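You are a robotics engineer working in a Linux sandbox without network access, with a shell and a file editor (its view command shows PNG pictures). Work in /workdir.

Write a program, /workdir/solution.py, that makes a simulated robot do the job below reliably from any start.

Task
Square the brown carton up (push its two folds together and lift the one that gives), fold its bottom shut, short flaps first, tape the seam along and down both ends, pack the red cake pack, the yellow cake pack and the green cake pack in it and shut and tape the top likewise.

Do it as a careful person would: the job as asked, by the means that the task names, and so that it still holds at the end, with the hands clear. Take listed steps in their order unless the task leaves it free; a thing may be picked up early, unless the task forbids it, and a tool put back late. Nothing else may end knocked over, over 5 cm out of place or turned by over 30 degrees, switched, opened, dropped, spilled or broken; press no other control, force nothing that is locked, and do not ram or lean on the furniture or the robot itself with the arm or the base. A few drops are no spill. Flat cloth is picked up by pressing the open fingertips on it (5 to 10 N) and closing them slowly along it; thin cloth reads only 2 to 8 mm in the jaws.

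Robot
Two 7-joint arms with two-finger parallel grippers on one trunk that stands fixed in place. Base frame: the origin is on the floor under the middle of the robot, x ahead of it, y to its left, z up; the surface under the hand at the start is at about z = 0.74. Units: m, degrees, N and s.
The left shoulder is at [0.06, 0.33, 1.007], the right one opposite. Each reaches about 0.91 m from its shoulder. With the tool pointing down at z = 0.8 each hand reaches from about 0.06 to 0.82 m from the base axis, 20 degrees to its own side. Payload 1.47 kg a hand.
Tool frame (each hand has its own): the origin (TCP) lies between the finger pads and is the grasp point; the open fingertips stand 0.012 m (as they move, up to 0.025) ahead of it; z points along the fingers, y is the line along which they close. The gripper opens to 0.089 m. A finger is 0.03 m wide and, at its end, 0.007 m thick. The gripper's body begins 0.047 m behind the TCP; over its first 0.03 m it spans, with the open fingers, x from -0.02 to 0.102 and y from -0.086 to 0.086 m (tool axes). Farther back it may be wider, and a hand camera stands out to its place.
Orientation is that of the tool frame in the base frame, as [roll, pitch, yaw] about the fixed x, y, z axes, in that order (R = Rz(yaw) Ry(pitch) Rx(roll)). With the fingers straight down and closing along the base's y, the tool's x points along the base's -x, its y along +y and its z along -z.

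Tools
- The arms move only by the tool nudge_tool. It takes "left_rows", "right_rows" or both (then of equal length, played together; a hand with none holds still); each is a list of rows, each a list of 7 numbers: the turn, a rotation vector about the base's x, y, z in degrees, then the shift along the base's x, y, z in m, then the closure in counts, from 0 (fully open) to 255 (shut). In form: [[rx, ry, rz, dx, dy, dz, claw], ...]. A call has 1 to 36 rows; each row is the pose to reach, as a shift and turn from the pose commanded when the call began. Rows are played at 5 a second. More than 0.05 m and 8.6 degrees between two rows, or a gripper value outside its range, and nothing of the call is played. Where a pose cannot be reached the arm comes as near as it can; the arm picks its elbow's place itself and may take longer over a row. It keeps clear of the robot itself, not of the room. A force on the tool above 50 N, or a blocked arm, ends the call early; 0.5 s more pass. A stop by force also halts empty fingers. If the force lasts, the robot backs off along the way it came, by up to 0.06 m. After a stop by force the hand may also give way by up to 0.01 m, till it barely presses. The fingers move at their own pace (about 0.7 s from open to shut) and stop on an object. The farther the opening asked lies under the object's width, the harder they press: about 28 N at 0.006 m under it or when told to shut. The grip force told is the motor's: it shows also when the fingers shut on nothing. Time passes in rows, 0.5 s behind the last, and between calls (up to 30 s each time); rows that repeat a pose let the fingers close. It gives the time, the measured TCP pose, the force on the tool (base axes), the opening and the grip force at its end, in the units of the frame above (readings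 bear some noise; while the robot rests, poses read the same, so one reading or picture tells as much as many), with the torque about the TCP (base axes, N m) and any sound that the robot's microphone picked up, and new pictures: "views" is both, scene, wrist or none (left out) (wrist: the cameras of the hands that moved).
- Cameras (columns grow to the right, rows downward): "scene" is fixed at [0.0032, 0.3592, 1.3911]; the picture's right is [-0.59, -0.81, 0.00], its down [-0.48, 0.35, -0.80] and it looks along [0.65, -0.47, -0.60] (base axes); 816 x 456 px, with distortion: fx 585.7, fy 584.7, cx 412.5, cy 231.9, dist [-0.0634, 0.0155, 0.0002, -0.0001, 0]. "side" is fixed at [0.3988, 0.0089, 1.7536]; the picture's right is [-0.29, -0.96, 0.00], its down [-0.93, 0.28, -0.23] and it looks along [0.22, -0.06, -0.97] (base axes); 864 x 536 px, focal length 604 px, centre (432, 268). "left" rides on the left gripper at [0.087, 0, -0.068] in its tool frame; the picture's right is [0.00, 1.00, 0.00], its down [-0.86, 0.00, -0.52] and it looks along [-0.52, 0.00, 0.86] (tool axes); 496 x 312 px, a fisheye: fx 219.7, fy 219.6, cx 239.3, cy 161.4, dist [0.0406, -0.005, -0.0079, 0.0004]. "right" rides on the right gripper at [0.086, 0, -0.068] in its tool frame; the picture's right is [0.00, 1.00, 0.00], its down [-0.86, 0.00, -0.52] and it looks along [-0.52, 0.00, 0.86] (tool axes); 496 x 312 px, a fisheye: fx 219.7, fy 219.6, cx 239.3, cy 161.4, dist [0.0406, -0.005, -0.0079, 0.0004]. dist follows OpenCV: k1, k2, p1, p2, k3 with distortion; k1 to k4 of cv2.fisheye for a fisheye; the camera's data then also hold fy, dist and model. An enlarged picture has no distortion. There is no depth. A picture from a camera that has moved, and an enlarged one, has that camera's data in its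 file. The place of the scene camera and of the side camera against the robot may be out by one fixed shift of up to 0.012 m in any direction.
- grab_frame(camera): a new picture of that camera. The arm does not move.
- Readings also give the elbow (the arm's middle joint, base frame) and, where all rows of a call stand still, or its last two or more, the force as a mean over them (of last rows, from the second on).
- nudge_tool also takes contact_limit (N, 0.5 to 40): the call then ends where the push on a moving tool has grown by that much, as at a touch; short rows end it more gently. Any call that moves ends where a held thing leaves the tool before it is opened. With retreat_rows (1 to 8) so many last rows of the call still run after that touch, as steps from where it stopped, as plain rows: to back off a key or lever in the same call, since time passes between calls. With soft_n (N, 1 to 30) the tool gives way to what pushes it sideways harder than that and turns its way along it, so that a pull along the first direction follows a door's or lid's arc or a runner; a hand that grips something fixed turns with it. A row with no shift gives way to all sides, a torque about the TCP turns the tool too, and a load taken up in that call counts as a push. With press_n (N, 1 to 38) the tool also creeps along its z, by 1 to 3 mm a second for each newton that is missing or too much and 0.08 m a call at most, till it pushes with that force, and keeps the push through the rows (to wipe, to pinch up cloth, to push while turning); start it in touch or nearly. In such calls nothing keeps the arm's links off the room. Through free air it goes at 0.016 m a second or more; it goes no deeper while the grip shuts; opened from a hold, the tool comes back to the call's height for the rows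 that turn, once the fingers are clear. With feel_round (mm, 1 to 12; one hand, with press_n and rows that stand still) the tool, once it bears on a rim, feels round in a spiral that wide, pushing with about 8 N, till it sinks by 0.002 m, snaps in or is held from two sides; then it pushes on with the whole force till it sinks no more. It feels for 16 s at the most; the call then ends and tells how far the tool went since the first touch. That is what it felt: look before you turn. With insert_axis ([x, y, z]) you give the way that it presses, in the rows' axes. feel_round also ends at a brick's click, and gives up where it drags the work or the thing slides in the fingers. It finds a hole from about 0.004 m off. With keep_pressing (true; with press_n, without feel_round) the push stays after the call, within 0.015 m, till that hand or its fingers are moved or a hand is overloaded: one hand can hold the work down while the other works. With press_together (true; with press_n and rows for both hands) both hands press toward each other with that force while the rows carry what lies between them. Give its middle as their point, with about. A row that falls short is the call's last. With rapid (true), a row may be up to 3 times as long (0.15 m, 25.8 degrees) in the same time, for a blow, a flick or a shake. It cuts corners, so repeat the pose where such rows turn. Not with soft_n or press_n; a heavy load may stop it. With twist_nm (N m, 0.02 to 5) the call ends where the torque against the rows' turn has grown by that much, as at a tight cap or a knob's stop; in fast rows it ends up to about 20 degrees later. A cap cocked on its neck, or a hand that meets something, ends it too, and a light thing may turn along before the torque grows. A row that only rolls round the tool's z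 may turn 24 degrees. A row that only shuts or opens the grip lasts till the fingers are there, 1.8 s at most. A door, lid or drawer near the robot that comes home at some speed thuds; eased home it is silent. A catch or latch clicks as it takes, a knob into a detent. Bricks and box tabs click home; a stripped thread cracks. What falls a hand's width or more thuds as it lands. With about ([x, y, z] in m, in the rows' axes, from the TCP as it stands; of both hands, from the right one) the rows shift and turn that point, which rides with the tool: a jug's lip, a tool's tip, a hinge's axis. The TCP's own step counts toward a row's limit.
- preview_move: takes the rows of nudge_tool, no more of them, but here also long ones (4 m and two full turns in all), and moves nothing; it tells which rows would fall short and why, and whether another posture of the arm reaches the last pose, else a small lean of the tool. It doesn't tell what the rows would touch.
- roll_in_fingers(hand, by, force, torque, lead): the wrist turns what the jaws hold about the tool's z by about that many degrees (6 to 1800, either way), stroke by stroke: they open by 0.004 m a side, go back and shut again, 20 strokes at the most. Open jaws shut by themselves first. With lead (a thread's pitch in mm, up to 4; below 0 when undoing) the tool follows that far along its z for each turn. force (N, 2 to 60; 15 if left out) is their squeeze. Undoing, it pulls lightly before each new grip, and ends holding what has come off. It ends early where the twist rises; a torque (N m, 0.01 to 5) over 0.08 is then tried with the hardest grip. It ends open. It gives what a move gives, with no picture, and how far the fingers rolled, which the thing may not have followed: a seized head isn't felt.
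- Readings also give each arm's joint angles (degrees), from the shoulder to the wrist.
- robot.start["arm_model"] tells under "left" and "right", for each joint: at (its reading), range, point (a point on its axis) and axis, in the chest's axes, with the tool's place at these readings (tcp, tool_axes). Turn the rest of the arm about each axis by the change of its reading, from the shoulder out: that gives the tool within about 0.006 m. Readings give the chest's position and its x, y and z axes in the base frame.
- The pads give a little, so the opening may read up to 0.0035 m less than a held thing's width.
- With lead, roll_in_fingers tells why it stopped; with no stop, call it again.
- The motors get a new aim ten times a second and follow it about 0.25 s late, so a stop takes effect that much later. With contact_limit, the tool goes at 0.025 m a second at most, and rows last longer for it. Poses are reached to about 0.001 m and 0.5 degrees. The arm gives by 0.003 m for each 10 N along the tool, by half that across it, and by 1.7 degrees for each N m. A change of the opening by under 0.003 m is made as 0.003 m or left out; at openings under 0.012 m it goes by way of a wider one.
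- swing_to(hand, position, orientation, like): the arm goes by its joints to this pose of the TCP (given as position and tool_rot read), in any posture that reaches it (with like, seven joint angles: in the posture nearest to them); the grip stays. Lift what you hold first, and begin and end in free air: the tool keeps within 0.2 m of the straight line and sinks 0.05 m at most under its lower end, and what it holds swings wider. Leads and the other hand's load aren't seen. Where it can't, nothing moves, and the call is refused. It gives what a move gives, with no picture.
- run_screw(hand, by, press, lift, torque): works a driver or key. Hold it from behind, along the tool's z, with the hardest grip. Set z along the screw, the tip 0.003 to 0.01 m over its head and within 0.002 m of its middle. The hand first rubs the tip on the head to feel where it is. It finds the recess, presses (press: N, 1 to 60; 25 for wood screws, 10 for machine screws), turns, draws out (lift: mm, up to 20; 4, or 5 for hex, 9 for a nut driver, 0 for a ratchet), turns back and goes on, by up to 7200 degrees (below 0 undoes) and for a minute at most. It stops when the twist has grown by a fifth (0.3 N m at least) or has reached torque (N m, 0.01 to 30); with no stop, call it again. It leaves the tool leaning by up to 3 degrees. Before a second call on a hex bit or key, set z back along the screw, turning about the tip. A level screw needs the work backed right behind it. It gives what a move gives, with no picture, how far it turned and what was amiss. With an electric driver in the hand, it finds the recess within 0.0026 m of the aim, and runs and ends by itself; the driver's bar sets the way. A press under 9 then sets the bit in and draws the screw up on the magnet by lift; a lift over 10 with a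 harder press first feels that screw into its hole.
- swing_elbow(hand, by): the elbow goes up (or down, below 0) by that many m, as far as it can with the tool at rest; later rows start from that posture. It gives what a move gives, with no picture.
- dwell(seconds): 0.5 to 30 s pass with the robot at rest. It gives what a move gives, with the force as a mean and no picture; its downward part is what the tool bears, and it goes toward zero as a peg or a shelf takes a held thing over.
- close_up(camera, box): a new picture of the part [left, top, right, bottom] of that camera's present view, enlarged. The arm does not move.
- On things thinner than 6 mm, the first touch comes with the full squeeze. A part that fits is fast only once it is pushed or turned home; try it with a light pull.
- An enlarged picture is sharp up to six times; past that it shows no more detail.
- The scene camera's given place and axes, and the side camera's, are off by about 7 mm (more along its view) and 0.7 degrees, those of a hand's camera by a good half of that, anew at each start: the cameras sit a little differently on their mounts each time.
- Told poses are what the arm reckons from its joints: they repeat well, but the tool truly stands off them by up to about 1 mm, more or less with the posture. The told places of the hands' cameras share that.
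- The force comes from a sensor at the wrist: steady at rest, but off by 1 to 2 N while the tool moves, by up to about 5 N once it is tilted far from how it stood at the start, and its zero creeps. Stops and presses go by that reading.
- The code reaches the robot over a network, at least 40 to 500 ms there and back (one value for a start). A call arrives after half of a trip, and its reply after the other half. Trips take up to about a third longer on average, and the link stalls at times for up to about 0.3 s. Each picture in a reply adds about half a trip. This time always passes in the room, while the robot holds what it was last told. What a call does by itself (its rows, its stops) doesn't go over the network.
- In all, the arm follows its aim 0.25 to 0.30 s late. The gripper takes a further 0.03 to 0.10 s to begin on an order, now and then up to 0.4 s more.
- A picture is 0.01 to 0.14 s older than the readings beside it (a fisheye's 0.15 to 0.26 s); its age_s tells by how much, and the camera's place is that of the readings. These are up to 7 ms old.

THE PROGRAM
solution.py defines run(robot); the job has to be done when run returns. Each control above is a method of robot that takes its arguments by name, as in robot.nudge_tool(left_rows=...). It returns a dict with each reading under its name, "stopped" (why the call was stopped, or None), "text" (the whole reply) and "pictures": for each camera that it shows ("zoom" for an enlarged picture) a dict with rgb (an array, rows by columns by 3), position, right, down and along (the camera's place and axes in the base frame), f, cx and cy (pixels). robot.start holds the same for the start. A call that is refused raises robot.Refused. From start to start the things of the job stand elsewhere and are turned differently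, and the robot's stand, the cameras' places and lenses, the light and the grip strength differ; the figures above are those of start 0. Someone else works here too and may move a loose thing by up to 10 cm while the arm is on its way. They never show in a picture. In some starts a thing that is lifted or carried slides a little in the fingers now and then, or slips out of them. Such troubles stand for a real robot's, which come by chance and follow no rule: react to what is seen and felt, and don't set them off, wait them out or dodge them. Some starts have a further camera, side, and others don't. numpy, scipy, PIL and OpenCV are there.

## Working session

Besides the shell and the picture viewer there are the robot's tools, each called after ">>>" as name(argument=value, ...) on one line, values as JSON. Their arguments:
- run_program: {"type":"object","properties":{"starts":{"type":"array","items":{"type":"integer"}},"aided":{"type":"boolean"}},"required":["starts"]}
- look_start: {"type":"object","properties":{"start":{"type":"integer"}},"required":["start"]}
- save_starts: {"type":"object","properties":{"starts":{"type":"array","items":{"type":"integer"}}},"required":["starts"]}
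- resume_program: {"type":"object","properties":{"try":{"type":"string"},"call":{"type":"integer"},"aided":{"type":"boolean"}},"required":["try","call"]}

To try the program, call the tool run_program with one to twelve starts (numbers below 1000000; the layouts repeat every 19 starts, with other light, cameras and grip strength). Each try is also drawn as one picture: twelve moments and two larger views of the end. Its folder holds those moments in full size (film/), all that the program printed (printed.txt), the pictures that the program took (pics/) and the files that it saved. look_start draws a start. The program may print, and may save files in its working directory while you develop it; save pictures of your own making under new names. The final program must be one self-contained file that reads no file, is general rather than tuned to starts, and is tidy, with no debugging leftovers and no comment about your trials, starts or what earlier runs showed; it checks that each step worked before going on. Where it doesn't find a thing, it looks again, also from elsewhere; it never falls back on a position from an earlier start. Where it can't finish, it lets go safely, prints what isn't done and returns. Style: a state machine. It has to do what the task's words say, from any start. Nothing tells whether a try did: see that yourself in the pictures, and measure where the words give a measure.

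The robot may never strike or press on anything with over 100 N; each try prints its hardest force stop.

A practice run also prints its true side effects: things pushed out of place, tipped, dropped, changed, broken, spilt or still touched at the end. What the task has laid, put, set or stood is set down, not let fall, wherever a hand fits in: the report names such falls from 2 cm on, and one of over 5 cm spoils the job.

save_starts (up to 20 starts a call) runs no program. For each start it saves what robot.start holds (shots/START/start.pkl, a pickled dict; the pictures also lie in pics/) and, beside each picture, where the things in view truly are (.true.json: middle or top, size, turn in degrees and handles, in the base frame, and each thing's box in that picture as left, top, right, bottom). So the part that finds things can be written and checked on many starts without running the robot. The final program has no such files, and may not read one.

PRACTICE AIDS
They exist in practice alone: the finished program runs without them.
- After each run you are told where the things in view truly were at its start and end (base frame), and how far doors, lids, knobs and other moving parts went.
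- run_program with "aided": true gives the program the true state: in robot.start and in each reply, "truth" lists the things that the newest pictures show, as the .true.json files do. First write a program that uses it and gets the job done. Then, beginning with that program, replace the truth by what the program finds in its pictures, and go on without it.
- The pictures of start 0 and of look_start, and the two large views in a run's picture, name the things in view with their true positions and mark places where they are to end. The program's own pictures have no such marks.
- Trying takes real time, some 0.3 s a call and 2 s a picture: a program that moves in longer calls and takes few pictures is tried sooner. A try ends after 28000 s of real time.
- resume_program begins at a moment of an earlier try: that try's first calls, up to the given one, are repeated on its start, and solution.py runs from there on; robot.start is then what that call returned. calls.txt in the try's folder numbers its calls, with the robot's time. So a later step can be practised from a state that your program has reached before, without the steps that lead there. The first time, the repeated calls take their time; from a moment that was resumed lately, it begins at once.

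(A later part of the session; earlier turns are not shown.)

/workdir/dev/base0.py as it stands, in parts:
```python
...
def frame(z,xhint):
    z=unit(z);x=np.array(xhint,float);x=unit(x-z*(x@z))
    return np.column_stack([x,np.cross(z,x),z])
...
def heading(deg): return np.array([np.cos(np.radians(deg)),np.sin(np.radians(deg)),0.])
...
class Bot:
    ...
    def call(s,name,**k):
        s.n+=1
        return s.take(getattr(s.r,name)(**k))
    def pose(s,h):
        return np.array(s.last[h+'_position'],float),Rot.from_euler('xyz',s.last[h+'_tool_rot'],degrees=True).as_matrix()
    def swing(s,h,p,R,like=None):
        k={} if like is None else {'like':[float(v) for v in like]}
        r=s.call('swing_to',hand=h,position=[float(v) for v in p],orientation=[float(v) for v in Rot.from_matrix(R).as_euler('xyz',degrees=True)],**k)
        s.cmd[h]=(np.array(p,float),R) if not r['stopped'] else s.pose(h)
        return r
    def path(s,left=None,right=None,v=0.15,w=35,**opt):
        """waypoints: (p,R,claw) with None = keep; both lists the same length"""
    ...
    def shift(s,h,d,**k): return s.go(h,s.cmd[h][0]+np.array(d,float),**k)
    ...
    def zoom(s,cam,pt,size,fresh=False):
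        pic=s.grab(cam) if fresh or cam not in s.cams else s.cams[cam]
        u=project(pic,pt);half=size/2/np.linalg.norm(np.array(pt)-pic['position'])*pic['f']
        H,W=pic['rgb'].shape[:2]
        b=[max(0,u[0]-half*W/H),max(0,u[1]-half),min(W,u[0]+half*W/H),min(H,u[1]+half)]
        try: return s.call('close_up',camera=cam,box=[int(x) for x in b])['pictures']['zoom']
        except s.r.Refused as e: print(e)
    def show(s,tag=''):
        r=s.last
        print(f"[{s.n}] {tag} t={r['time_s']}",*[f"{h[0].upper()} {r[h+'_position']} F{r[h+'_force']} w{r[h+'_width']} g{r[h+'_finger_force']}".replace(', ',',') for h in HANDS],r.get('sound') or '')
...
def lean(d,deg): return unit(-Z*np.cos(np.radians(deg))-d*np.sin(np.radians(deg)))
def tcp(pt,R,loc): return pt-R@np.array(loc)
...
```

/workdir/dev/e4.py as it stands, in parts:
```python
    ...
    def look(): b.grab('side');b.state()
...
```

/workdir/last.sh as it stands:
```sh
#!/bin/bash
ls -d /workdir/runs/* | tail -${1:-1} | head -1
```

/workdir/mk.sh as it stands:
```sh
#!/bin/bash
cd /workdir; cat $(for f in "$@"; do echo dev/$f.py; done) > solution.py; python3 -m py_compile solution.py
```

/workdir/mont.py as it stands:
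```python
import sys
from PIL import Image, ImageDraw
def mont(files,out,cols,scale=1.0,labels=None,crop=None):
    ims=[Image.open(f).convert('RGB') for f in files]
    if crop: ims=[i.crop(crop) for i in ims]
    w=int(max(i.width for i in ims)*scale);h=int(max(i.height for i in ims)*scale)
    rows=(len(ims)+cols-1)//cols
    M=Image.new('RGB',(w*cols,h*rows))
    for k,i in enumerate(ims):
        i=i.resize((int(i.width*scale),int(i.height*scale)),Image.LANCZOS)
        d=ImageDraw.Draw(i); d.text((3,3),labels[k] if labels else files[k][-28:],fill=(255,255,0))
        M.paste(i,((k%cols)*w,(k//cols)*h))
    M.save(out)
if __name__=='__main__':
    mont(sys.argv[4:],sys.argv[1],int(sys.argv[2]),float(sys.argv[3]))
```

```bash
cd /workdir
cat > dev/e8.py <<'E'
def run(robot):
    b=Bot(robot);b.claw={'left':140,'right':140}
    ex=heading(-104);ey=np.cross(Z,ex);o=np.array([0.611, -0.089,0.74])
    P=lambda x,y,z:o+x*ex+y*ey+z*Z
    locL=[-.015,0,.0245];locR=[.015,0,.0245]
    b.cmd['left']=(b.cmd['left'][0]+ex*.0152,frame(lean(-ex,7),-ex))
    b.cmd['right']=(b.cmd['right'][0]-ex*.0109,frame(lean(ex,12),-ex))
    def poses(th):
        t=np.radians(th)
        over=np.interp(th,[10,20,30,45,60],[1,.8,.55,.25,0])
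        RL=frame(lean(-ex,np.interp(th,[45,90,125],[7,25,48])),-ex)
        RR=frame(lean(ex,np.interp(th,[10,45,90],[12,20,25])),-ex)
        h=np.interp(th,[45,70,90,125],[.002,.012,.02,.04])
        xl=-.105+(h-.003)/np.tan(t)-.003/np.sin(t)*np.interp(th,[45,60],[0,1])
        r=np.interp(th,[45,80],[.16,.145]);off=np.interp(th,[45,60],[0,.003])
        pr=P(.105+r*np.cos(t)+off*np.sin(t)-.010*over,0,.002+r*np.sin(t)-off*np.cos(t))
        return (tcp(P(xl+.013*over,0,h),RL,locL),RL),(tcp(pr,RR,locR),RR)
    def go(ths):
        ps=[poses(t) for t in ths];b.path(left=[p[0] for p in ps],right=[p[1] for p in ps],v=.05);b.show(ths[-1]);b.look('scene')
    for t in (15,20,30,45,60,75,90): go([t-5,t] if t>20 else [t])
    b.zoom('scene',P(0,0,.08),.4)
    def back(th):
        b.path(right=[(poses(t)[1][0]+ex*min(.01,(th-t)*.001),poses(t)[1][1]) for t in range(th,49,-10)],v=.05);b.show('back');b.look('scene')
    back(90)
    b.call('dwell',seconds=4);b.look('scene')
E
./mk.sh base0 e8
```

```text
(no output)
```

>>> resume_program(try="012_start7", call=24, aided=true)

```text
start 7: the program ran to its end; ended at 50 s after 19 calls; force stops 0; side effects: order right is still touched; order back is still touched; order left is still touched; picture: runs/013_start7/film.png
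truly, at the start (base frame, m): brown carton middle [0.611, -0.088, 0.742], turned -104.0 degrees; red cake pack middle [0.493, 0.194, 0.759], turned -112.0 degrees; brown carton inside top [0.572, -0.078, 0.823], turned -104.0 degrees; yellow cake pack middle [0.662, 0.262, 0.759], turned 179.0 degrees; green cake pack middle [0.697, 0.181, 0.759], turned 174.0 degrees; brown carton back bottom flap middle [0.487, -0.221, 0.751], turned to 0.0 degrees (shut 90.0, open 0.0); brown carton right bottom flap middle [0.485, -0.247, 0.745], turned to -0.0 degrees (shut 90.0, open 0.0); brown carton front bottom flap middle [0.527, -0.066, 0.742], turned to 0.0 degrees (shut 90.0, open 0.0); brown carton left bottom flap middle [0.537, -0.043, 0.748], turned to 0.0 degrees (shut 90.0, open 0.0); brown carton back wall middle [0.571, -0.243, 0.751], turned to 178.0 degrees (shut 90.0, open 0.0); brown carton right wall middle [0.565, -0.267, 0.745], turned to 2.0 degrees (shut 90.0, open 0.0); brown carton left wall middle [0.617, -0.063, 0.748], turned to 2.0 degrees (shut 90.0, open 0.0); brown carton back top flap middle [0.655, -0.264, 0.751], turned to 0.0 degrees (shut 90.0, open 0.0); brown carton right top flap middle [0.645, -0.287, 0.745], turned to -0.0 degrees (shut 90.0, open 0.0); brown carton left top flap middle [0.697, -0.084, 0.748], turned to 0.0 degrees (shut 90.0, open 0.0); brown carton front top flap middle [0.694, -0.109, 0.742], turned to 0.0 degrees (shut 90.0, open 0.0)
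truly, at the end (base frame, m): brown carton middle [0.611, -0.086, 0.751], turned -104.0 degrees; red cake pack middle [0.493, 0.194, 0.759], turned -112.0 degrees; brown carton inside top [0.57, -0.084, 0.833], turned -104.0 degrees; yellow cake pack middle [0.662, 0.262, 0.759], turned 179.0 degrees; green cake pack middle [0.697, 0.181, 0.759], turned 174.0 degrees; brown carton left wall middle [0.626, -0.022, 0.833], turned to 65.1 degrees (shut 90.0, open 0.0); brown carton right wall middle [0.576, -0.228, 0.812], turned to 65.1 degrees (shut 90.0, open 0.0); brown carton left top flap middle [0.706, -0.041, 0.833], turned to 0.0 degrees (shut 90.0, open 0.0); brown carton left bottom flap middle [0.546, -0.002, 0.833], turned to 0.0 degrees (shut 90.0, open 0.0); brown carton back wall middle [0.591, -0.164, 0.894], turned to 114.9 degrees (shut 90.0, open 0.0); brown carton right top flap middle [0.656, -0.247, 0.812], turned to -0.0 degrees (shut 90.0, open 0.0); brown carton right bottom flap middle [0.496, -0.209, 0.812], turned to -0.0 degrees (shut 90.0, open 0.0); brown carton back top flap middle [0.675, -0.184, 0.894], turned to 0.0 degrees (shut 90.0, open 0.0); brown carton back bottom flap middle [0.508, -0.143, 0.893], turned to 0.0 degrees (shut 90.0, open 0.0); brown carton front top flap middle [0.695, -0.106, 0.752], turned to 0.1 degrees (shut 90.0, open 0.0); brown carton front bottom flap middle [0.527, -0.066, 0.751], turned to 0.1 degrees (shut 90.0, open 0.0)
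truly, parts that move: brown carton back bottom flap turns from 90 (shut) to 0 (open) degrees: 0 at the start, 0 to 0 on the way, 0 at the end; brown carton right bottom flap turns from 90 (shut) to 0 (open) degrees: -0 at the start, -0 to -0 on the way, -0 at the end; brown carton front bottom flap turns from 90 (shut) to 0 (open) degrees: 0 at the start, 0 to 0.1 on the way, 0.1 at the end; brown carton left bottom flap turns from 90 (shut) to 0 (open) degrees: 0 at the start, 0 to 0 on the way, 0 at the end; brown carton back wall turns from 90 (shut) to 0 (open) degrees: 178 at the start, 86.7 to 178 on the way, 114.9 at the end; brown carton right wall turns from 90 (shut) to 0 (open) degrees: 2 at the start, 2 to 93.3 on the way, 65.1 at the end; brown carton left wall turns from 90 (shut) to 0 (open) degrees: 2 at the start, 2 to 93.3 on the way, 65.1 at the end; brown carton back top flap turns from 90 (shut) to 0 (open) degrees: 0 at the start, 0 to 0 on the way, 0 at the end
```

```bash
cd /workdir; d=$(./last.sh); cat $d/log.txt | cut -c1-250; tail -1 $d/calls.txt;  python3 mont.py v/a.png 2 0.9 $(ls $d/pics/*zoom.png | tail -1) $(ls $d/pics/*scene.png | tail -1)
```

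```text
  off left 0.0086
[1] 15 t=29.0 L [0.6408,0.0309,0.7642] F[2.2,8.4,0.8] w0.0408 g0.3 R [0.5435,-0.3591,0.8036] F[-2.2,-9.5,0.3] w0.0403 g0.2 
    carton ([0.61, -0.088, 0.742], -104.0, 0, '*') bw=165.5 lw=14.5
  off left 0.0091
[3] 20 t=30.6 L [0.641,0.0316,0.7644] F[1.9,9.1,0.9] w0.0408 g0.3 R [0.5452,-0.3552,0.8168] F[-2.0,-8.8,1.2] w0.0403 g0.4 
    carton ([0.611, -0.088, 0.742], -104.0, 0, '*') bw=160.4 lw=19.6
[5] 30 t=32.5 L [0.6403,0.0315,0.7644] F[2.2,6.6,0.5] w0.0403 g0.1 R [0.5474,-0.3453,0.8412] F[-1.8,-6.1,1.4] w0.0403 g0.0 
    carton ([0.61, -0.088, 0.742], -104.0, 0, '*') bw=150.3 lw=29.7
[7] 45 t=34.6 L [0.64,0.0318,0.7644] F[1.2,3.0,0.9] w0.0403 g0.5 R [0.5527,-0.3223,0.8732] F[-0.9,-3.8,1.3] w0.0403 g0.3 
    carton ([0.61, -0.089, 0.742], -104.0, 0, '*') bw=135.1 lw=44.9
[9] 60 t=36.7 L [0.6413,0.0372,0.7674] F[0.9,3.8,-1.3] w0.0403 g0.1 R [0.5609,-0.294,0.8939] F[-1.8,-5.3,5.6] w0.0408 g1.3 
    carton ([0.611, -0.086, 0.745], -104.0, 2, '*') bw=121.3 lw=58.7
  off right 0.0121
[11] 75 t=38.9 L [0.6415,0.0395,0.7715] F[0.7,4.1,-1.0] w0.0403 g0.1 R [0.5708,-0.2583,0.9109] F[-7.4,-6.5,18.3] w0.0408 g4.3 
    carton ([0.611, -0.086, 0.748], -104.0, 3, '*') bw=104.4 lw=75.6 rw=75.6
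  off right 0.0159
[13] 90 t=41.0 L [0.6417,0.0409,0.7757] F[-0.1,1.8,-0.6] w0.0403 g0.0 R [0.581,-0.2174,0.9186] F[-5.5,-1.3,22.9] w0.0408 g4.6 
    carton ([0.611, -0.086, 0.752], -103.0, 5, '*') bw=86.7 lw=93.3 rw=93.3
  stopped: stopped in row 10 (right hand): the held thing left the tool; the commanded pose is now th
[16] back t=44.7 L [0.6417,0.0398,0.7763] F[0.5,1.0,-0.6] w0.0403 g0.4 R [0.563,-0.2879,0.898] F[0.0,-0.6,0.8] w0.0403 g0.3 
    carton ([0.611, -0.086, 0.751], -104.0, 5, '*') bw=114.8 lw=65.2 rw=65.2
    carton ([0.611, -0.086, 0.751], -104.0, 5, '*') bw=114.9 lw=65.1 rw=65.1
43 50.0 s grab_frame
```

View /workdir/v/a.png

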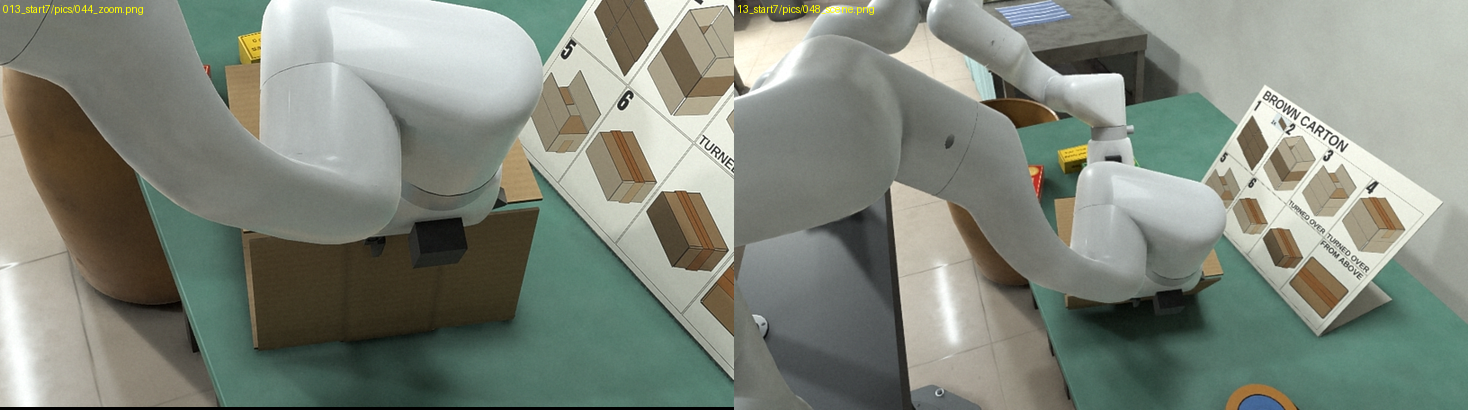

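```bash
cd /workdir
cat > dev/e9.py <<'E'
def run(robot):
    b=Bot(robot);b.claw={'left':140,'right':140}
    ex=heading(-104);ey=np.cross(Z,ex);o=np.array([0.611, -0.087,0.74])
    P=lambda x,y,z:o+x*ex+y*ey+z*Z
    locL=[-.015,0,.0245];locR=[.015,0,.0245]
    def right(th,r=.16,off=0.):
        t=np.radians(th);RR=frame(lean(ex,25),-ex)
        return (tcp(P(.105+r*np.cos(t)+off*np.sin(t),0,.002+r*np.sin(t)-off*np.cos(t)),RR,locR),RR)
    def left(ln,h,x):
        RL=frame(lean(-ex,ln),-ex);return (tcp(P(x,0,h),RL,locL),RL)
    b.path(right=[right(60,off=.006),right(45,off=.006),right(30,off=.006)],v=.05);b.show('free');b.look('scene')
    b.shift('left',-ex*.015);b.look('scene')
    b.path(left=[left(48,.03,-.125)],right=[right(30,.14,.008)],v=.1);b.show();b.look('scene')
    for top in (105,120,135):
        b.path(left=[left(48+(top-105)*.3,.03,-.11)]);
        b.path(right=[right(t,.145,.003) for t in range(45,top+1,15)],v=.08);b.show(top);b.look('scene')
        b.path(right=[right(t,.145,.003) for t in range(top,44,-15)],v=.08);b.show('back');b.look('scene')
        b.call('dwell',seconds=4);b.look('scene')
        o=np.array([*b.truth['brown carton']['centre'][:2],0.74])
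E
./mk.sh base0 e9
```

```text
(no output)
```

>>> resume_program(try="013_start7", call=43, aided=true)

```text
start 7: the program ran to its end; ended at 102 s after 27 calls; force stops 0; side effects: order bean is still touched; picture: runs/014_start7/film.png
truly, at the start (base frame, m): brown carton middle [0.611, -0.088, 0.742], turned -104.0 degrees; red cake pack middle [0.493, 0.194, 0.759], turned -112.0 degrees; brown carton inside top [0.572, -0.078, 0.823], turned -104.0 degrees; yellow cake pack middle [0.662, 0.262, 0.759], turned 179.0 degrees; green cake pack middle [0.697, 0.181, 0.759], turned 174.0 degrees; brown carton back bottom flap middle [0.487, -0.221, 0.751], turned to 0.0 degrees (shut 90.0, open 0.0); brown carton right bottom flap middle [0.485, -0.247, 0.745], turned to -0.0 degrees (shut 90.0, open 0.0); brown carton front bottom flap middle [0.527, -0.066, 0.742], turned to 0.0 degrees (shut 90.0, open 0.0); brown carton left bottom flap middle [0.537, -0.043, 0.748], turned to 0.0 degrees (shut 90.0, open 0.0); brown carton back wall middle [0.571, -0.243, 0.751], turned to 178.0 degrees (shut 90.0, open 0.0); brown carton right wall middle [0.565, -0.267, 0.745], turned to 2.0 degrees (shut 90.0, open 0.0); brown carton left wall middle [0.617, -0.063, 0.748], turned to 2.0 degrees (shut 90.0, open 0.0); brown carton back top flap middle [0.655, -0.264, 0.751], turned to 0.0 degrees (shut 90.0, open 0.0); brown carton right top flap middle [0.645, -0.287, 0.745], turned to -0.0 degrees (shut 90.0, open 0.0); brown carton left top flap middle [0.697, -0.084, 0.748], turned to 0.0 degrees (shut 90.0, open 0.0); brown carton front top flap middle [0.694, -0.109, 0.742], turned to 0.0 degrees (shut 90.0, open 0.0)
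truly, at the end (base frame, m): brown carton middle [0.619, -0.054, 0.742], turned -104.0 degrees; red cake pack middle [0.493, 0.194, 0.759], turned -112.0 degrees; brown carton inside top [0.581, -0.044, 0.823], turned -104.0 degrees; yellow cake pack middle [0.663, 0.267, 0.759], turned 178.0 degrees; green cake pack middle [0.712, 0.198, 0.757], turned 168.0 degrees; brown carton right wall middle [0.576, -0.223, 0.783], turned to 31.0 degrees (shut 90.0, open 0.0); brown carton back wall middle [0.585, -0.187, 0.828], turned to 149.0 degrees (shut 90.0, open 0.0); brown carton left wall middle [0.628, -0.018, 0.787], turned to 31.0 degrees (shut 90.0, open 0.0); brown carton right top flap middle [0.656, -0.243, 0.783], turned to -0.0 degrees (shut 90.0, open 0.0); brown carton left top flap middle [0.708, -0.038, 0.787], turned to 0.0 degrees (shut 90.0, open 0.0); brown carton right bottom flap middle [0.496, -0.203, 0.783], turned to -0.0 degrees (shut 90.0, open 0.0); brown carton back top flap middle [0.669, -0.208, 0.828], turned to 0.0 degrees (shut 90.0, open 0.0); brown carton back bottom flap middle [0.502, -0.165, 0.828], turned to 0.0 degrees (shut 90.0, open 0.0); brown carton left bottom flap middle [0.548, 0.003, 0.787], turned to 0.0 degrees (shut 90.0, open 0.0); brown carton front top flap middle [0.703, -0.075, 0.742], turned to 0.1 degrees (shut 90.0, open 0.0); brown carton front bottom flap middle [0.535, -0.033, 0.742], turned to 0.1 degrees (shut 90.0, open 0.0)
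truly, parts that move: brown carton back bottom flap turns from 90 (shut) to 0 (open) degrees: 0 at the start, 0 to 0 on the way, 0 at the end; brown carton right bottom flap turns from 90 (shut) to 0 (open) degrees: -0 at the start, -0 to -0 on the way, -0 at the end; brown carton front bottom flap turns from 90 (shut) to 0 (open) degrees: 0 at the start, 0 to 0.1 on the way, 0.1 at the end; brown carton left bottom flap turns from 90 (shut) to 0 (open) degrees: 0 at the start, 0 to 0 on the way, 0 at the end; brown carton back wall turns from 90 (shut) to 0 (open) degrees: 178 at the start, 86.7 to 178 on the way, 149 at the end; brown carton right wall turns from 90 (shut) to 0 (open) degrees: 2 at the start, 2 to 65.1 on the way, 31 at the end; brown carton left wall turns from 90 (shut) to 0 (open) degrees: 2 at the start, 2 to 93.3 on the way, 31 at the end; brown carton back top flap turns from 90 (shut) to 0 (open) degrees: 0 at the start, 0 to 0 on the way, 0 at the end
```

```bash
cd /workdir; d=$(./last.sh); cat $d/log.txt | cut -c1-250; tail -1 $d/calls.txt
```

```text
[1] free t=53.1 L [0.6417,0.04,0.7764] F[-0.1,-0.2,-0.1] w0.0403 g0.0 R [0.5454,-0.3493,0.8317] F[0.0,0.4,-0.2] w0.0403 g0.0 
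    carton ([0.61, -0.086, 0.75], -104.0, 4, '*') bw=148.3 lw=31.7
    carton ([0.611, -0.085, 0.742], -104.0, 0, '*') bw=148.9 lw=31.1
  off left 0.0196
[5]  t=56.3 L [0.6524,0.0582,0.794] F[-8.2,-2.3,25.2] w0.0403 g0.1 R [0.5492,-0.3332,0.8203] F[0.1,0.2,-0.1] w0.0403 g0.1 
    carton ([0.611, -0.082, 0.742], -104.0, 0, '*') bw=149.0 lw=31.0
  off left 0.0198
[8] 105 t=61.4 L [0.6512,0.0451,0.7936] F[-2.1,-2.1,24.1] w0.0403 g0.1 R [0.588,-0.1784,0.8985] F[-0.2,0.1,-0.3] w0.0403 g0.1 
    carton ([0.618, -0.058, 0.742], -104.0, 0, '*') bw=147.4 lw=32.6 rw=32.6
[10] back t=65.1 L [0.6512,0.0451,0.7936] F[-2.3,-1.7,24.2] w0.0403 g0.2 R [0.554,-0.3135,0.8578] F[0.1,0.1,-0.2] w0.0403 g0.1 
    carton ([0.618, -0.058, 0.742], -104.0, 0, '*') bw=147.4 lw=32.6
    carton ([0.618, -0.058, 0.742], -104.0, 0, '*') bw=147.4 lw=32.6
  off left 0.0285
[15] 120 t=75.9 L [0.6634,0.0794,0.7984] F[-0.8,1.6,33.1] w0.0403 g0.0 R [0.6032,-0.1149,0.8847] F[-0.2,0.0,-0.3] w0.0403 g0.2 
    carton ([0.619, -0.054, 0.742], -104.0, 0, '*') bw=148.2 lw=31.8 rw=31.8
[17] back t=80.2 L [0.6634,0.0794,0.7984] F[-0.6,1.7,32.7] w0.0403 g0.0 R [0.5613,-0.2848,0.8576] F[-0.1,0.2,-0.1] w0.0403 g0.0 
    carton ([0.619, -0.054, 0.742], -104.0, 0, '*') bw=149.0 lw=31.0 rw=31.0
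    carton ([0.619, -0.054, 0.742], -104.0, 0, '*') bw=149.0 lw=31.0 rw=31.0
  off left 0.0347
[22] 135 t=91.9 L [0.6645,0.0807,0.8032] F[-5.0,0.2,41.4] w0.0403 g0.1 R [0.612,-0.0813,0.8625] F[-0.2,0.2,-0.3] w0.0403 g0.1 
    carton ([0.619, -0.054, 0.742], -104.0, 0, '*') bw=149.0 lw=31.0 rw=31.0
[24] back t=96.8 L [0.6646,0.0807,0.8032] F[-5.1,0.2,41.7] w0.0403 g0.1 R [0.5625,-0.2809,0.8576] F[0.2,0.5,-0.5] w0.0403 g0.0 
    carton ([0.619, -0.054, 0.742], -104.0, 0, '*') bw=149.0 lw=31.0 rw=31.0
    carton ([0.619, -0.054, 0.742], -104.0, 0, '*') bw=149.0 lw=31.0 rw=31.0
70 102.1 s grab_frame
```

```bash
cd /workdir
cat > dev/sq.py <<'E'
locL=[-.015,0,.0245];locR=[.015,0,.0245]
def open_carton(b,upto=90):
    c=b.truth['brown carton'];ex=heading(c['yaw']);ey=np.cross(Z,ex);o=np.array([*c['centre'][:2],0.74])
    P=lambda x,y,z:o+x*ex+y*ey+z*Z
    RL=frame(lean(-ex,7),-ex);RR=frame(lean(ex,12),-ex);cl=140
    b.swing('right',tcp(P(.28,0,.12),RR,locR),RR)
    b.swing('left',tcp(P(-.12,0,.12),RL,locL),RL)
    b.path(left=[(tcp(P(-.118,0,.10),RL,locL),RL,cl),(tcp(P(-.111,0,.012),RL,locL),RL,cl)],right=[(tcp(P(.28,0,.10),RR,locR),RR,cl),(tcp(P(.273,0,.015),RR,locR),RR,cl)])
    b.shift('left',-Z*.02,v=.01,contact_limit=3);zl=b.pose('left')[0][2]
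    b.shift('right',-Z*.02,v=.01,contact_limit=3);zr=b.pose('right')[0][2]
    pl=tcp(P(-.111,0,0),RL,locL);pl[2]=zl+.0003
    pr=tcp(P(.273,0,0),RR,locR);pr[2]=zr+.003
    b.path(left=[(pl,RL),(pl+ex*.006,RL),(pl+ex*.012,),(pl+ex*.021,)],right=[(pr,RR),(pr-ex*.008,RR),(pr-ex*.012,),(pr-ex*.019+Z*.02,)],v=.02);b.show('buckle');b.look('scene')
    def poses(th):
        t=np.radians(th)
        over=np.interp(th,[10,20,30,45,60],[1,.8,.55,.25,0.15])
        RL=frame(lean(-ex,np.interp(th,[55,90],[7,22])),-ex)
        RR=frame(lean(ex,np.interp(th,[10,45,90],[12,20,25])),-ex)
        h=np.interp(th,[55,90],[.002,.0105])
        pr=P(.105+.16*np.cos(t)-.010*over,0,.002+.16*np.sin(t))
        return (tcp(P(-.105+.013*over,0,h),RL,locL),RL),(tcp(pr,RR,locR),RR)
    ps=[poses(t) for t in range(15,upto+1,5)];b.path(left=[p[0] for p in ps],right=[p[1] for p in ps],v=.08);b.show('up');b.look('scene')
    return P,ex,poses
E
cat > dev/e10.py <<'E'
def run(robot):
    b=Bot(robot)
    P,ex,poses=open_carton(b)
    b.call('dwell',seconds=25)
    b.path(right=[poses(t)[1] for t in range(85,24,-5)],v=.08);b.show('back');b.look('scene')
    b.path(right=[poses(t)[1] for t in range(30,91,5)],v=.08);b.show('up');b.look('scene')
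    def R(th,d):
        t=np.radians(th);RR=frame(lean(ex,np.interp(th,[90,150],[25,10])),-ex)
        return (tcp(P(.105+.16*np.cos(t),0,.002+.16*np.sin(t)-d),RR,locR),RR)
    b.path(right=[R(92,.006)]);b.show('press')
    b.shift('left',-ex*.03+Z*.02);b.shift('left',Z*.25-ex*.12);b.show();b.look('scene')
    for top in (120,150,170):
        b.path(right=[R(t,.005) for t in range(95,top+1,5)],v=.08);b.show(top);b.look('scene')
        for t0 in range(top-20,69,-20):
            b.path(right=[R(t,.004) for t in range(t0+15,t0-1,-5)],v=.08);b.show(t0);b.look('scene')
            if t0<=90: break
E
./mk.sh base0 sq e10
```

```text
(no output)
```

>>> run_program(starts=[0], aided=true)

```text
start 0: the program ran to its end; ended at 82 s after 42 calls; force stops 0; side effects: none; picture: runs/015_start0/film.png
truly, at the start (base frame, m): brown carton middle [0.583, -0.168, 0.742], turned -117.0 degrees; red cake pack middle [0.583, 0.136, 0.759], turned -107.0 degrees; brown carton inside top [0.547, -0.15, 0.823], turned -117.0 degrees; yellow cake pack middle [0.624, 0.28, 0.759], turned -2.0 degrees; green cake pack middle [0.728, 0.133, 0.759], turned 178.0 degrees; brown carton back bottom flap middle [0.433, -0.271, 0.751], turned to 0.0 degrees (shut 90.0, open 0.0); brown carton right bottom flap middle [0.425, -0.295, 0.745], turned to -0.0 degrees (shut 90.0, open 0.0); brown carton front bottom flap middle [0.506, -0.128, 0.742], turned to 0.0 degrees (shut 90.0, open 0.0); brown carton back wall middle [0.51, -0.31, 0.751], turned to 178.0 degrees (shut 90.0, open 0.0); brown carton left bottom flap middle [0.521, -0.108, 0.748], turned to 0.0 degrees (shut 90.0, open 0.0); brown carton left wall middle [0.594, -0.145, 0.748], turned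 to 2.0 degrees (shut 90.0, open 0.0); brown carton back top flap middle [0.587, -0.349, 0.751], turned to 0.0 degrees (shut 90.0, open 0.0); brown carton front top flap middle [0.66, -0.207, 0.742], turned to 0.0 degrees (shut 90.0, open 0.0); brown carton left top flap middle [0.668, -0.183, 0.748], turned to 0.0 degrees (shut 90.0, open 0.0)
truly, at the end (base frame, m): brown carton middle [0.617, -0.101, 0.742], turned -117.0 degrees; red cake pack middle [0.583, 0.136, 0.759], turned -107.0 degrees; brown carton inside top [0.582, -0.083, 0.823], turned -117.0 degrees; yellow cake pack middle [0.624, 0.28, 0.759], turned -2.0 degrees; green cake pack middle [0.728, 0.133, 0.759], turned 178.0 degrees; brown carton back wall middle [0.547, -0.24, 0.782], turned to 167.0 degrees (shut 90.0, open 0.0); brown carton back bottom flap middle [0.47, -0.201, 0.782], turned to 0.0 degrees (shut 90.0, open 0.0); brown carton back top flap middle [0.624, -0.279, 0.782], turned to 0.0 degrees (shut 90.0, open 0.0); brown carton right bottom flap middle [0.461, -0.227, 0.76], turned to -0.0 degrees (shut 90.0, open 0.0); brown carton left wall middle [0.63, -0.076, 0.764], turned to 13.0 degrees (shut 90.0, open 0.0); brown carton left bottom flap middle [0.556, -0.039, 0.764], turned to 0.0 degrees (shut 90.0, open 0.0); brown carton left top flap middle [0.703, -0.114, 0.764], turned to 0.0 degrees (shut 90.0, open 0.0); brown carton front bottom flap middle [0.541, -0.062, 0.742], turned to 0.1 degrees (shut 90.0, open 0.0); brown carton front top flap middle [0.694, -0.14, 0.742], turned to 0.0 degrees (shut 90.0, open 0.0); leaflet middle [0.931, -0.12, 0.873], turned -84.0 degrees; blue tape gun middle [0.686, -0.49, 0.769], turned 0.0 degrees
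truly, parts that move: brown carton back bottom flap turns from 90 (shut) to 0 (open) degrees: 0 at the start, 0 to 0 on the way, 0 at the end; brown carton right bottom flap turns from 90 (shut) to 0 (open) degrees: -0 at the start, -0 to -0 on the way, -0 at the end; brown carton front bottom flap turns from 90 (shut) to 0 (open) degrees: 0 at the start, 0 to 0.1 on the way, 0.1 at the end; brown carton back wall turns from 90 (shut) to 0 (open) degrees: 178 at the start, 62 to 178 on the way, 167 at the end; brown carton left bottom flap turns from 90 (shut) to 0 (open) degrees: 0 at the start, 0 to 0 on the way, 0 at the end; brown carton left wall turns from 90 (shut) to 0 (open) degrees: 2 at the start, 2 to 118 on the way, 13 at the end; brown carton back top flap turns from 90 (shut) to 0 (open) degrees: 0 at the start, 0 to 0 on the way, 0 at the end; brown carton front top flap turns from 90 (shut) to 0 (open) degrees: 0 at the start, 0 to 0.1 on the way, 0 at the end
```

```bash
cd /workdir; d=$(./last.sh); cat $d/log.txt | grep -v off | cut -c1-250; tail -1 $d/calls.txt
```

```text
  stopped: stopped in row 6 (left hand): the force on the tool changed by as much as was asked; the c
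  stopped: stopped in row 7 (right hand): the force on the tool changed by as much as was asked; the 
[6] buckle t=15.5 L [0.6398,-0.0595,0.7653] F[6.6,13.9,0.6] w0.0403 g0.0 R [0.4557,-0.4194,0.7896] F[-6.8,-13.3,1.0] w0.0403 g0.5 
    carton ([0.584, -0.168, 0.742], -117.0, 0, '*') bw=171.0 lw=9.0
[8] up t=19.5 L [0.6419,-0.0542,0.7676] F[2.1,3.1,-1.2] w0.0403 g0.0 R [0.5257,-0.2824,0.9207] F[-1.9,-3.0,5.1] w0.0403 g0.9 
    carton ([0.583, -0.169, 0.747], -117.0, 3, '*') bw=86.3 lw=93.7 rw=93.7
[11] back t=48.5 L [0.6435,-0.0521,0.7685] F[2.9,4.6,0.0] w0.0403 g0.2 R [0.4623,-0.4073,0.8309] F[-3.5,-6.7,3.9] w0.0403 g0.9 
    carton ([0.585, -0.166, 0.745], -117.0, 2, '*') bw=153.0 lw=27.0
[13] up t=52.1 L [0.6416,-0.0537,0.7675] F[1.6,2.8,-0.8] w0.0403 g0.2 R [0.5255,-0.2819,0.9204] F[-2.1,-2.3,5.0] w0.0403 g0.9 
    carton ([0.582, -0.17, 0.746], -117.0, 2, '*') bw=86.3 lw=93.7 rw=93.7
[15] press t=53.7 L [0.6427,-0.0522,0.7678] F[3.5,3.8,-1.2] w0.0403 g0.1 R [0.528,-0.2784,0.9193] F[-3.5,-2.8,12.0] w0.0413 g2.2 
[17]  t=57.0 L [0.6882,0.0405,0.9469] F[0.4,-0.1,-0.1] w0.0403 g0.0 R [0.5287,-0.2767,0.9194] F[-1.6,0.5,12.7] w0.0408 g1.4 
    carton ([0.583, -0.17, 0.742], -116.0, 0, '*') bw=86.5 lw=93.5 rw=93.5
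[19] 120 t=59.0 L [0.6884,0.0407,0.9465] F[0.3,-0.2,0.1] w0.0403 g0.2 R [0.5618,-0.2089,0.8946] F[0.2,-0.6,0.7] w0.0401 g0.4 
    carton ([0.59, -0.155, 0.742], -117.0, 0, '*') bw=62.1 lw=117.9 rw=117.9
[21] 100 t=60.7 L [0.6883,0.0406,0.9465] F[0.4,-0.1,0.1] w0.0403 g0.1 R [0.5373,-0.2573,0.9124] F[0.1,0.0,0.1] w0.0401 g0.1 
    carton ([0.602, -0.131, 0.742], -117.0, 0, '*') bw=93.6 lw=86.4 rw=86.4
[23] 80 t=62.3 L [0.6884,0.0405,0.9464] F[0.3,-0.2,0.2] w0.0403 g0.1 R [0.5112,-0.3074,0.9109] F[0.1,-0.1,0.2] w0.0401 g0.1 
    carton ([0.602, -0.13, 0.742], -117.0, 0, '*') bw=126.7 lw=53.3 rw=53.3
[25] 150 t=65.9 L [0.6884,0.0406,0.9465] F[0.1,0.0,-0.2] w0.0403 g0.0 R [0.5893,-0.1542,0.8386] F[0.0,0.3,0.2] w0.0401 g0.1 
    carton ([0.607, -0.12, 0.742], -117.0, 0, '*') bw=156.2 lw=23.8
[27] 130 t=67.5 L [0.6882,0.0404,0.9466] F[0.4,0.0,-0.2] w0.0403 g0.1 R [0.5723,-0.1882,0.8795] F[0.2,-0.1,-0.1] w0.0396 g0.0 
    carton ([0.607, -0.12, 0.742], -117.0, 0, '*') bw=152.2 lw=27.8
[29] 110 t=69.2 L [0.6882,0.0405,0.9465] F[0.1,-0.4,0.2] w0.0403 g0.2 R [0.5499,-0.2321,0.906] F[0.1,0.2,0.0] w0.0401 g0.1 
    carton ([0.607, -0.12, 0.742], -117.0, 0, '*') bw=152.2 lw=27.8
[31] 90 t=70.9 L [0.6882,0.0404,0.9465] F[0.2,-0.6,0.2] w0.0403 g0.1 R [0.5236,-0.2825,0.9131] F[0.4,0.2,0.1] w0.0401 g0.1 
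    carton ([0.607, -0.12, 0.742], -117.0, 0, '*') bw=152.2 lw=27.8
[33] 170 t=74.9 L [0.6883,0.0405,0.9465] F[0.5,-0.3,0.1] w0.0403 g0.1 R [0.5981,-0.1368,0.7861] F[0.1,0.2,0.4] w0.0401 g0.1 
    carton ([0.618, -0.1, 0.742], -117.0, 0, '*') bw=175.6 lw=4.4
[35] 150 t=76.5 L [0.6882,0.0405,0.9466] F[0.5,-0.4,0.2] w0.0403 g0.0 R [0.5891,-0.1546,0.839] F[0.1,-0.2,0.0] w0.0401 g0.0 
    carton ([0.617, -0.101, 0.742], -117.0, 0, '*') bw=167.0 lw=13.0
[37] 130 t=78.2 L [0.6882,0.0405,0.9466] F[0.6,-0.1,0.4] w0.0403 g0.1 R [0.5722,-0.1881,0.8794] F[0.0,0.0,0.1] w0.0401 g0.0 
    carton ([0.617, -0.101, 0.742], -117.0, 0, '*') bw=167.0 lw=13.0
[39] 110 t=79.8 L [0.6882,0.0405,0.9465] F[0.9,-0.2,0.4] w0.0403 g0.0 R [0.5496,-0.232,0.9062] F[0.1,-0.1,0.1] w0.0401 g0.1 
    carton ([0.617, -0.101, 0.742], -117.0, 0, '*') bw=167.0 lw=13.0
[41] 90 t=81.4 L [0.6882,0.0405,0.9465] F[0.7,0.1,0.1] w0.0403 g0.2 R [0.5243,-0.282,0.9133] F[0.2,0.3,0.2] w0.0396 g0.1 
    carton ([0.617, -0.101, 0.742], -117.0, 0, '*') bw=167.0 lw=13.0
42 81.5 s grab_frame
```

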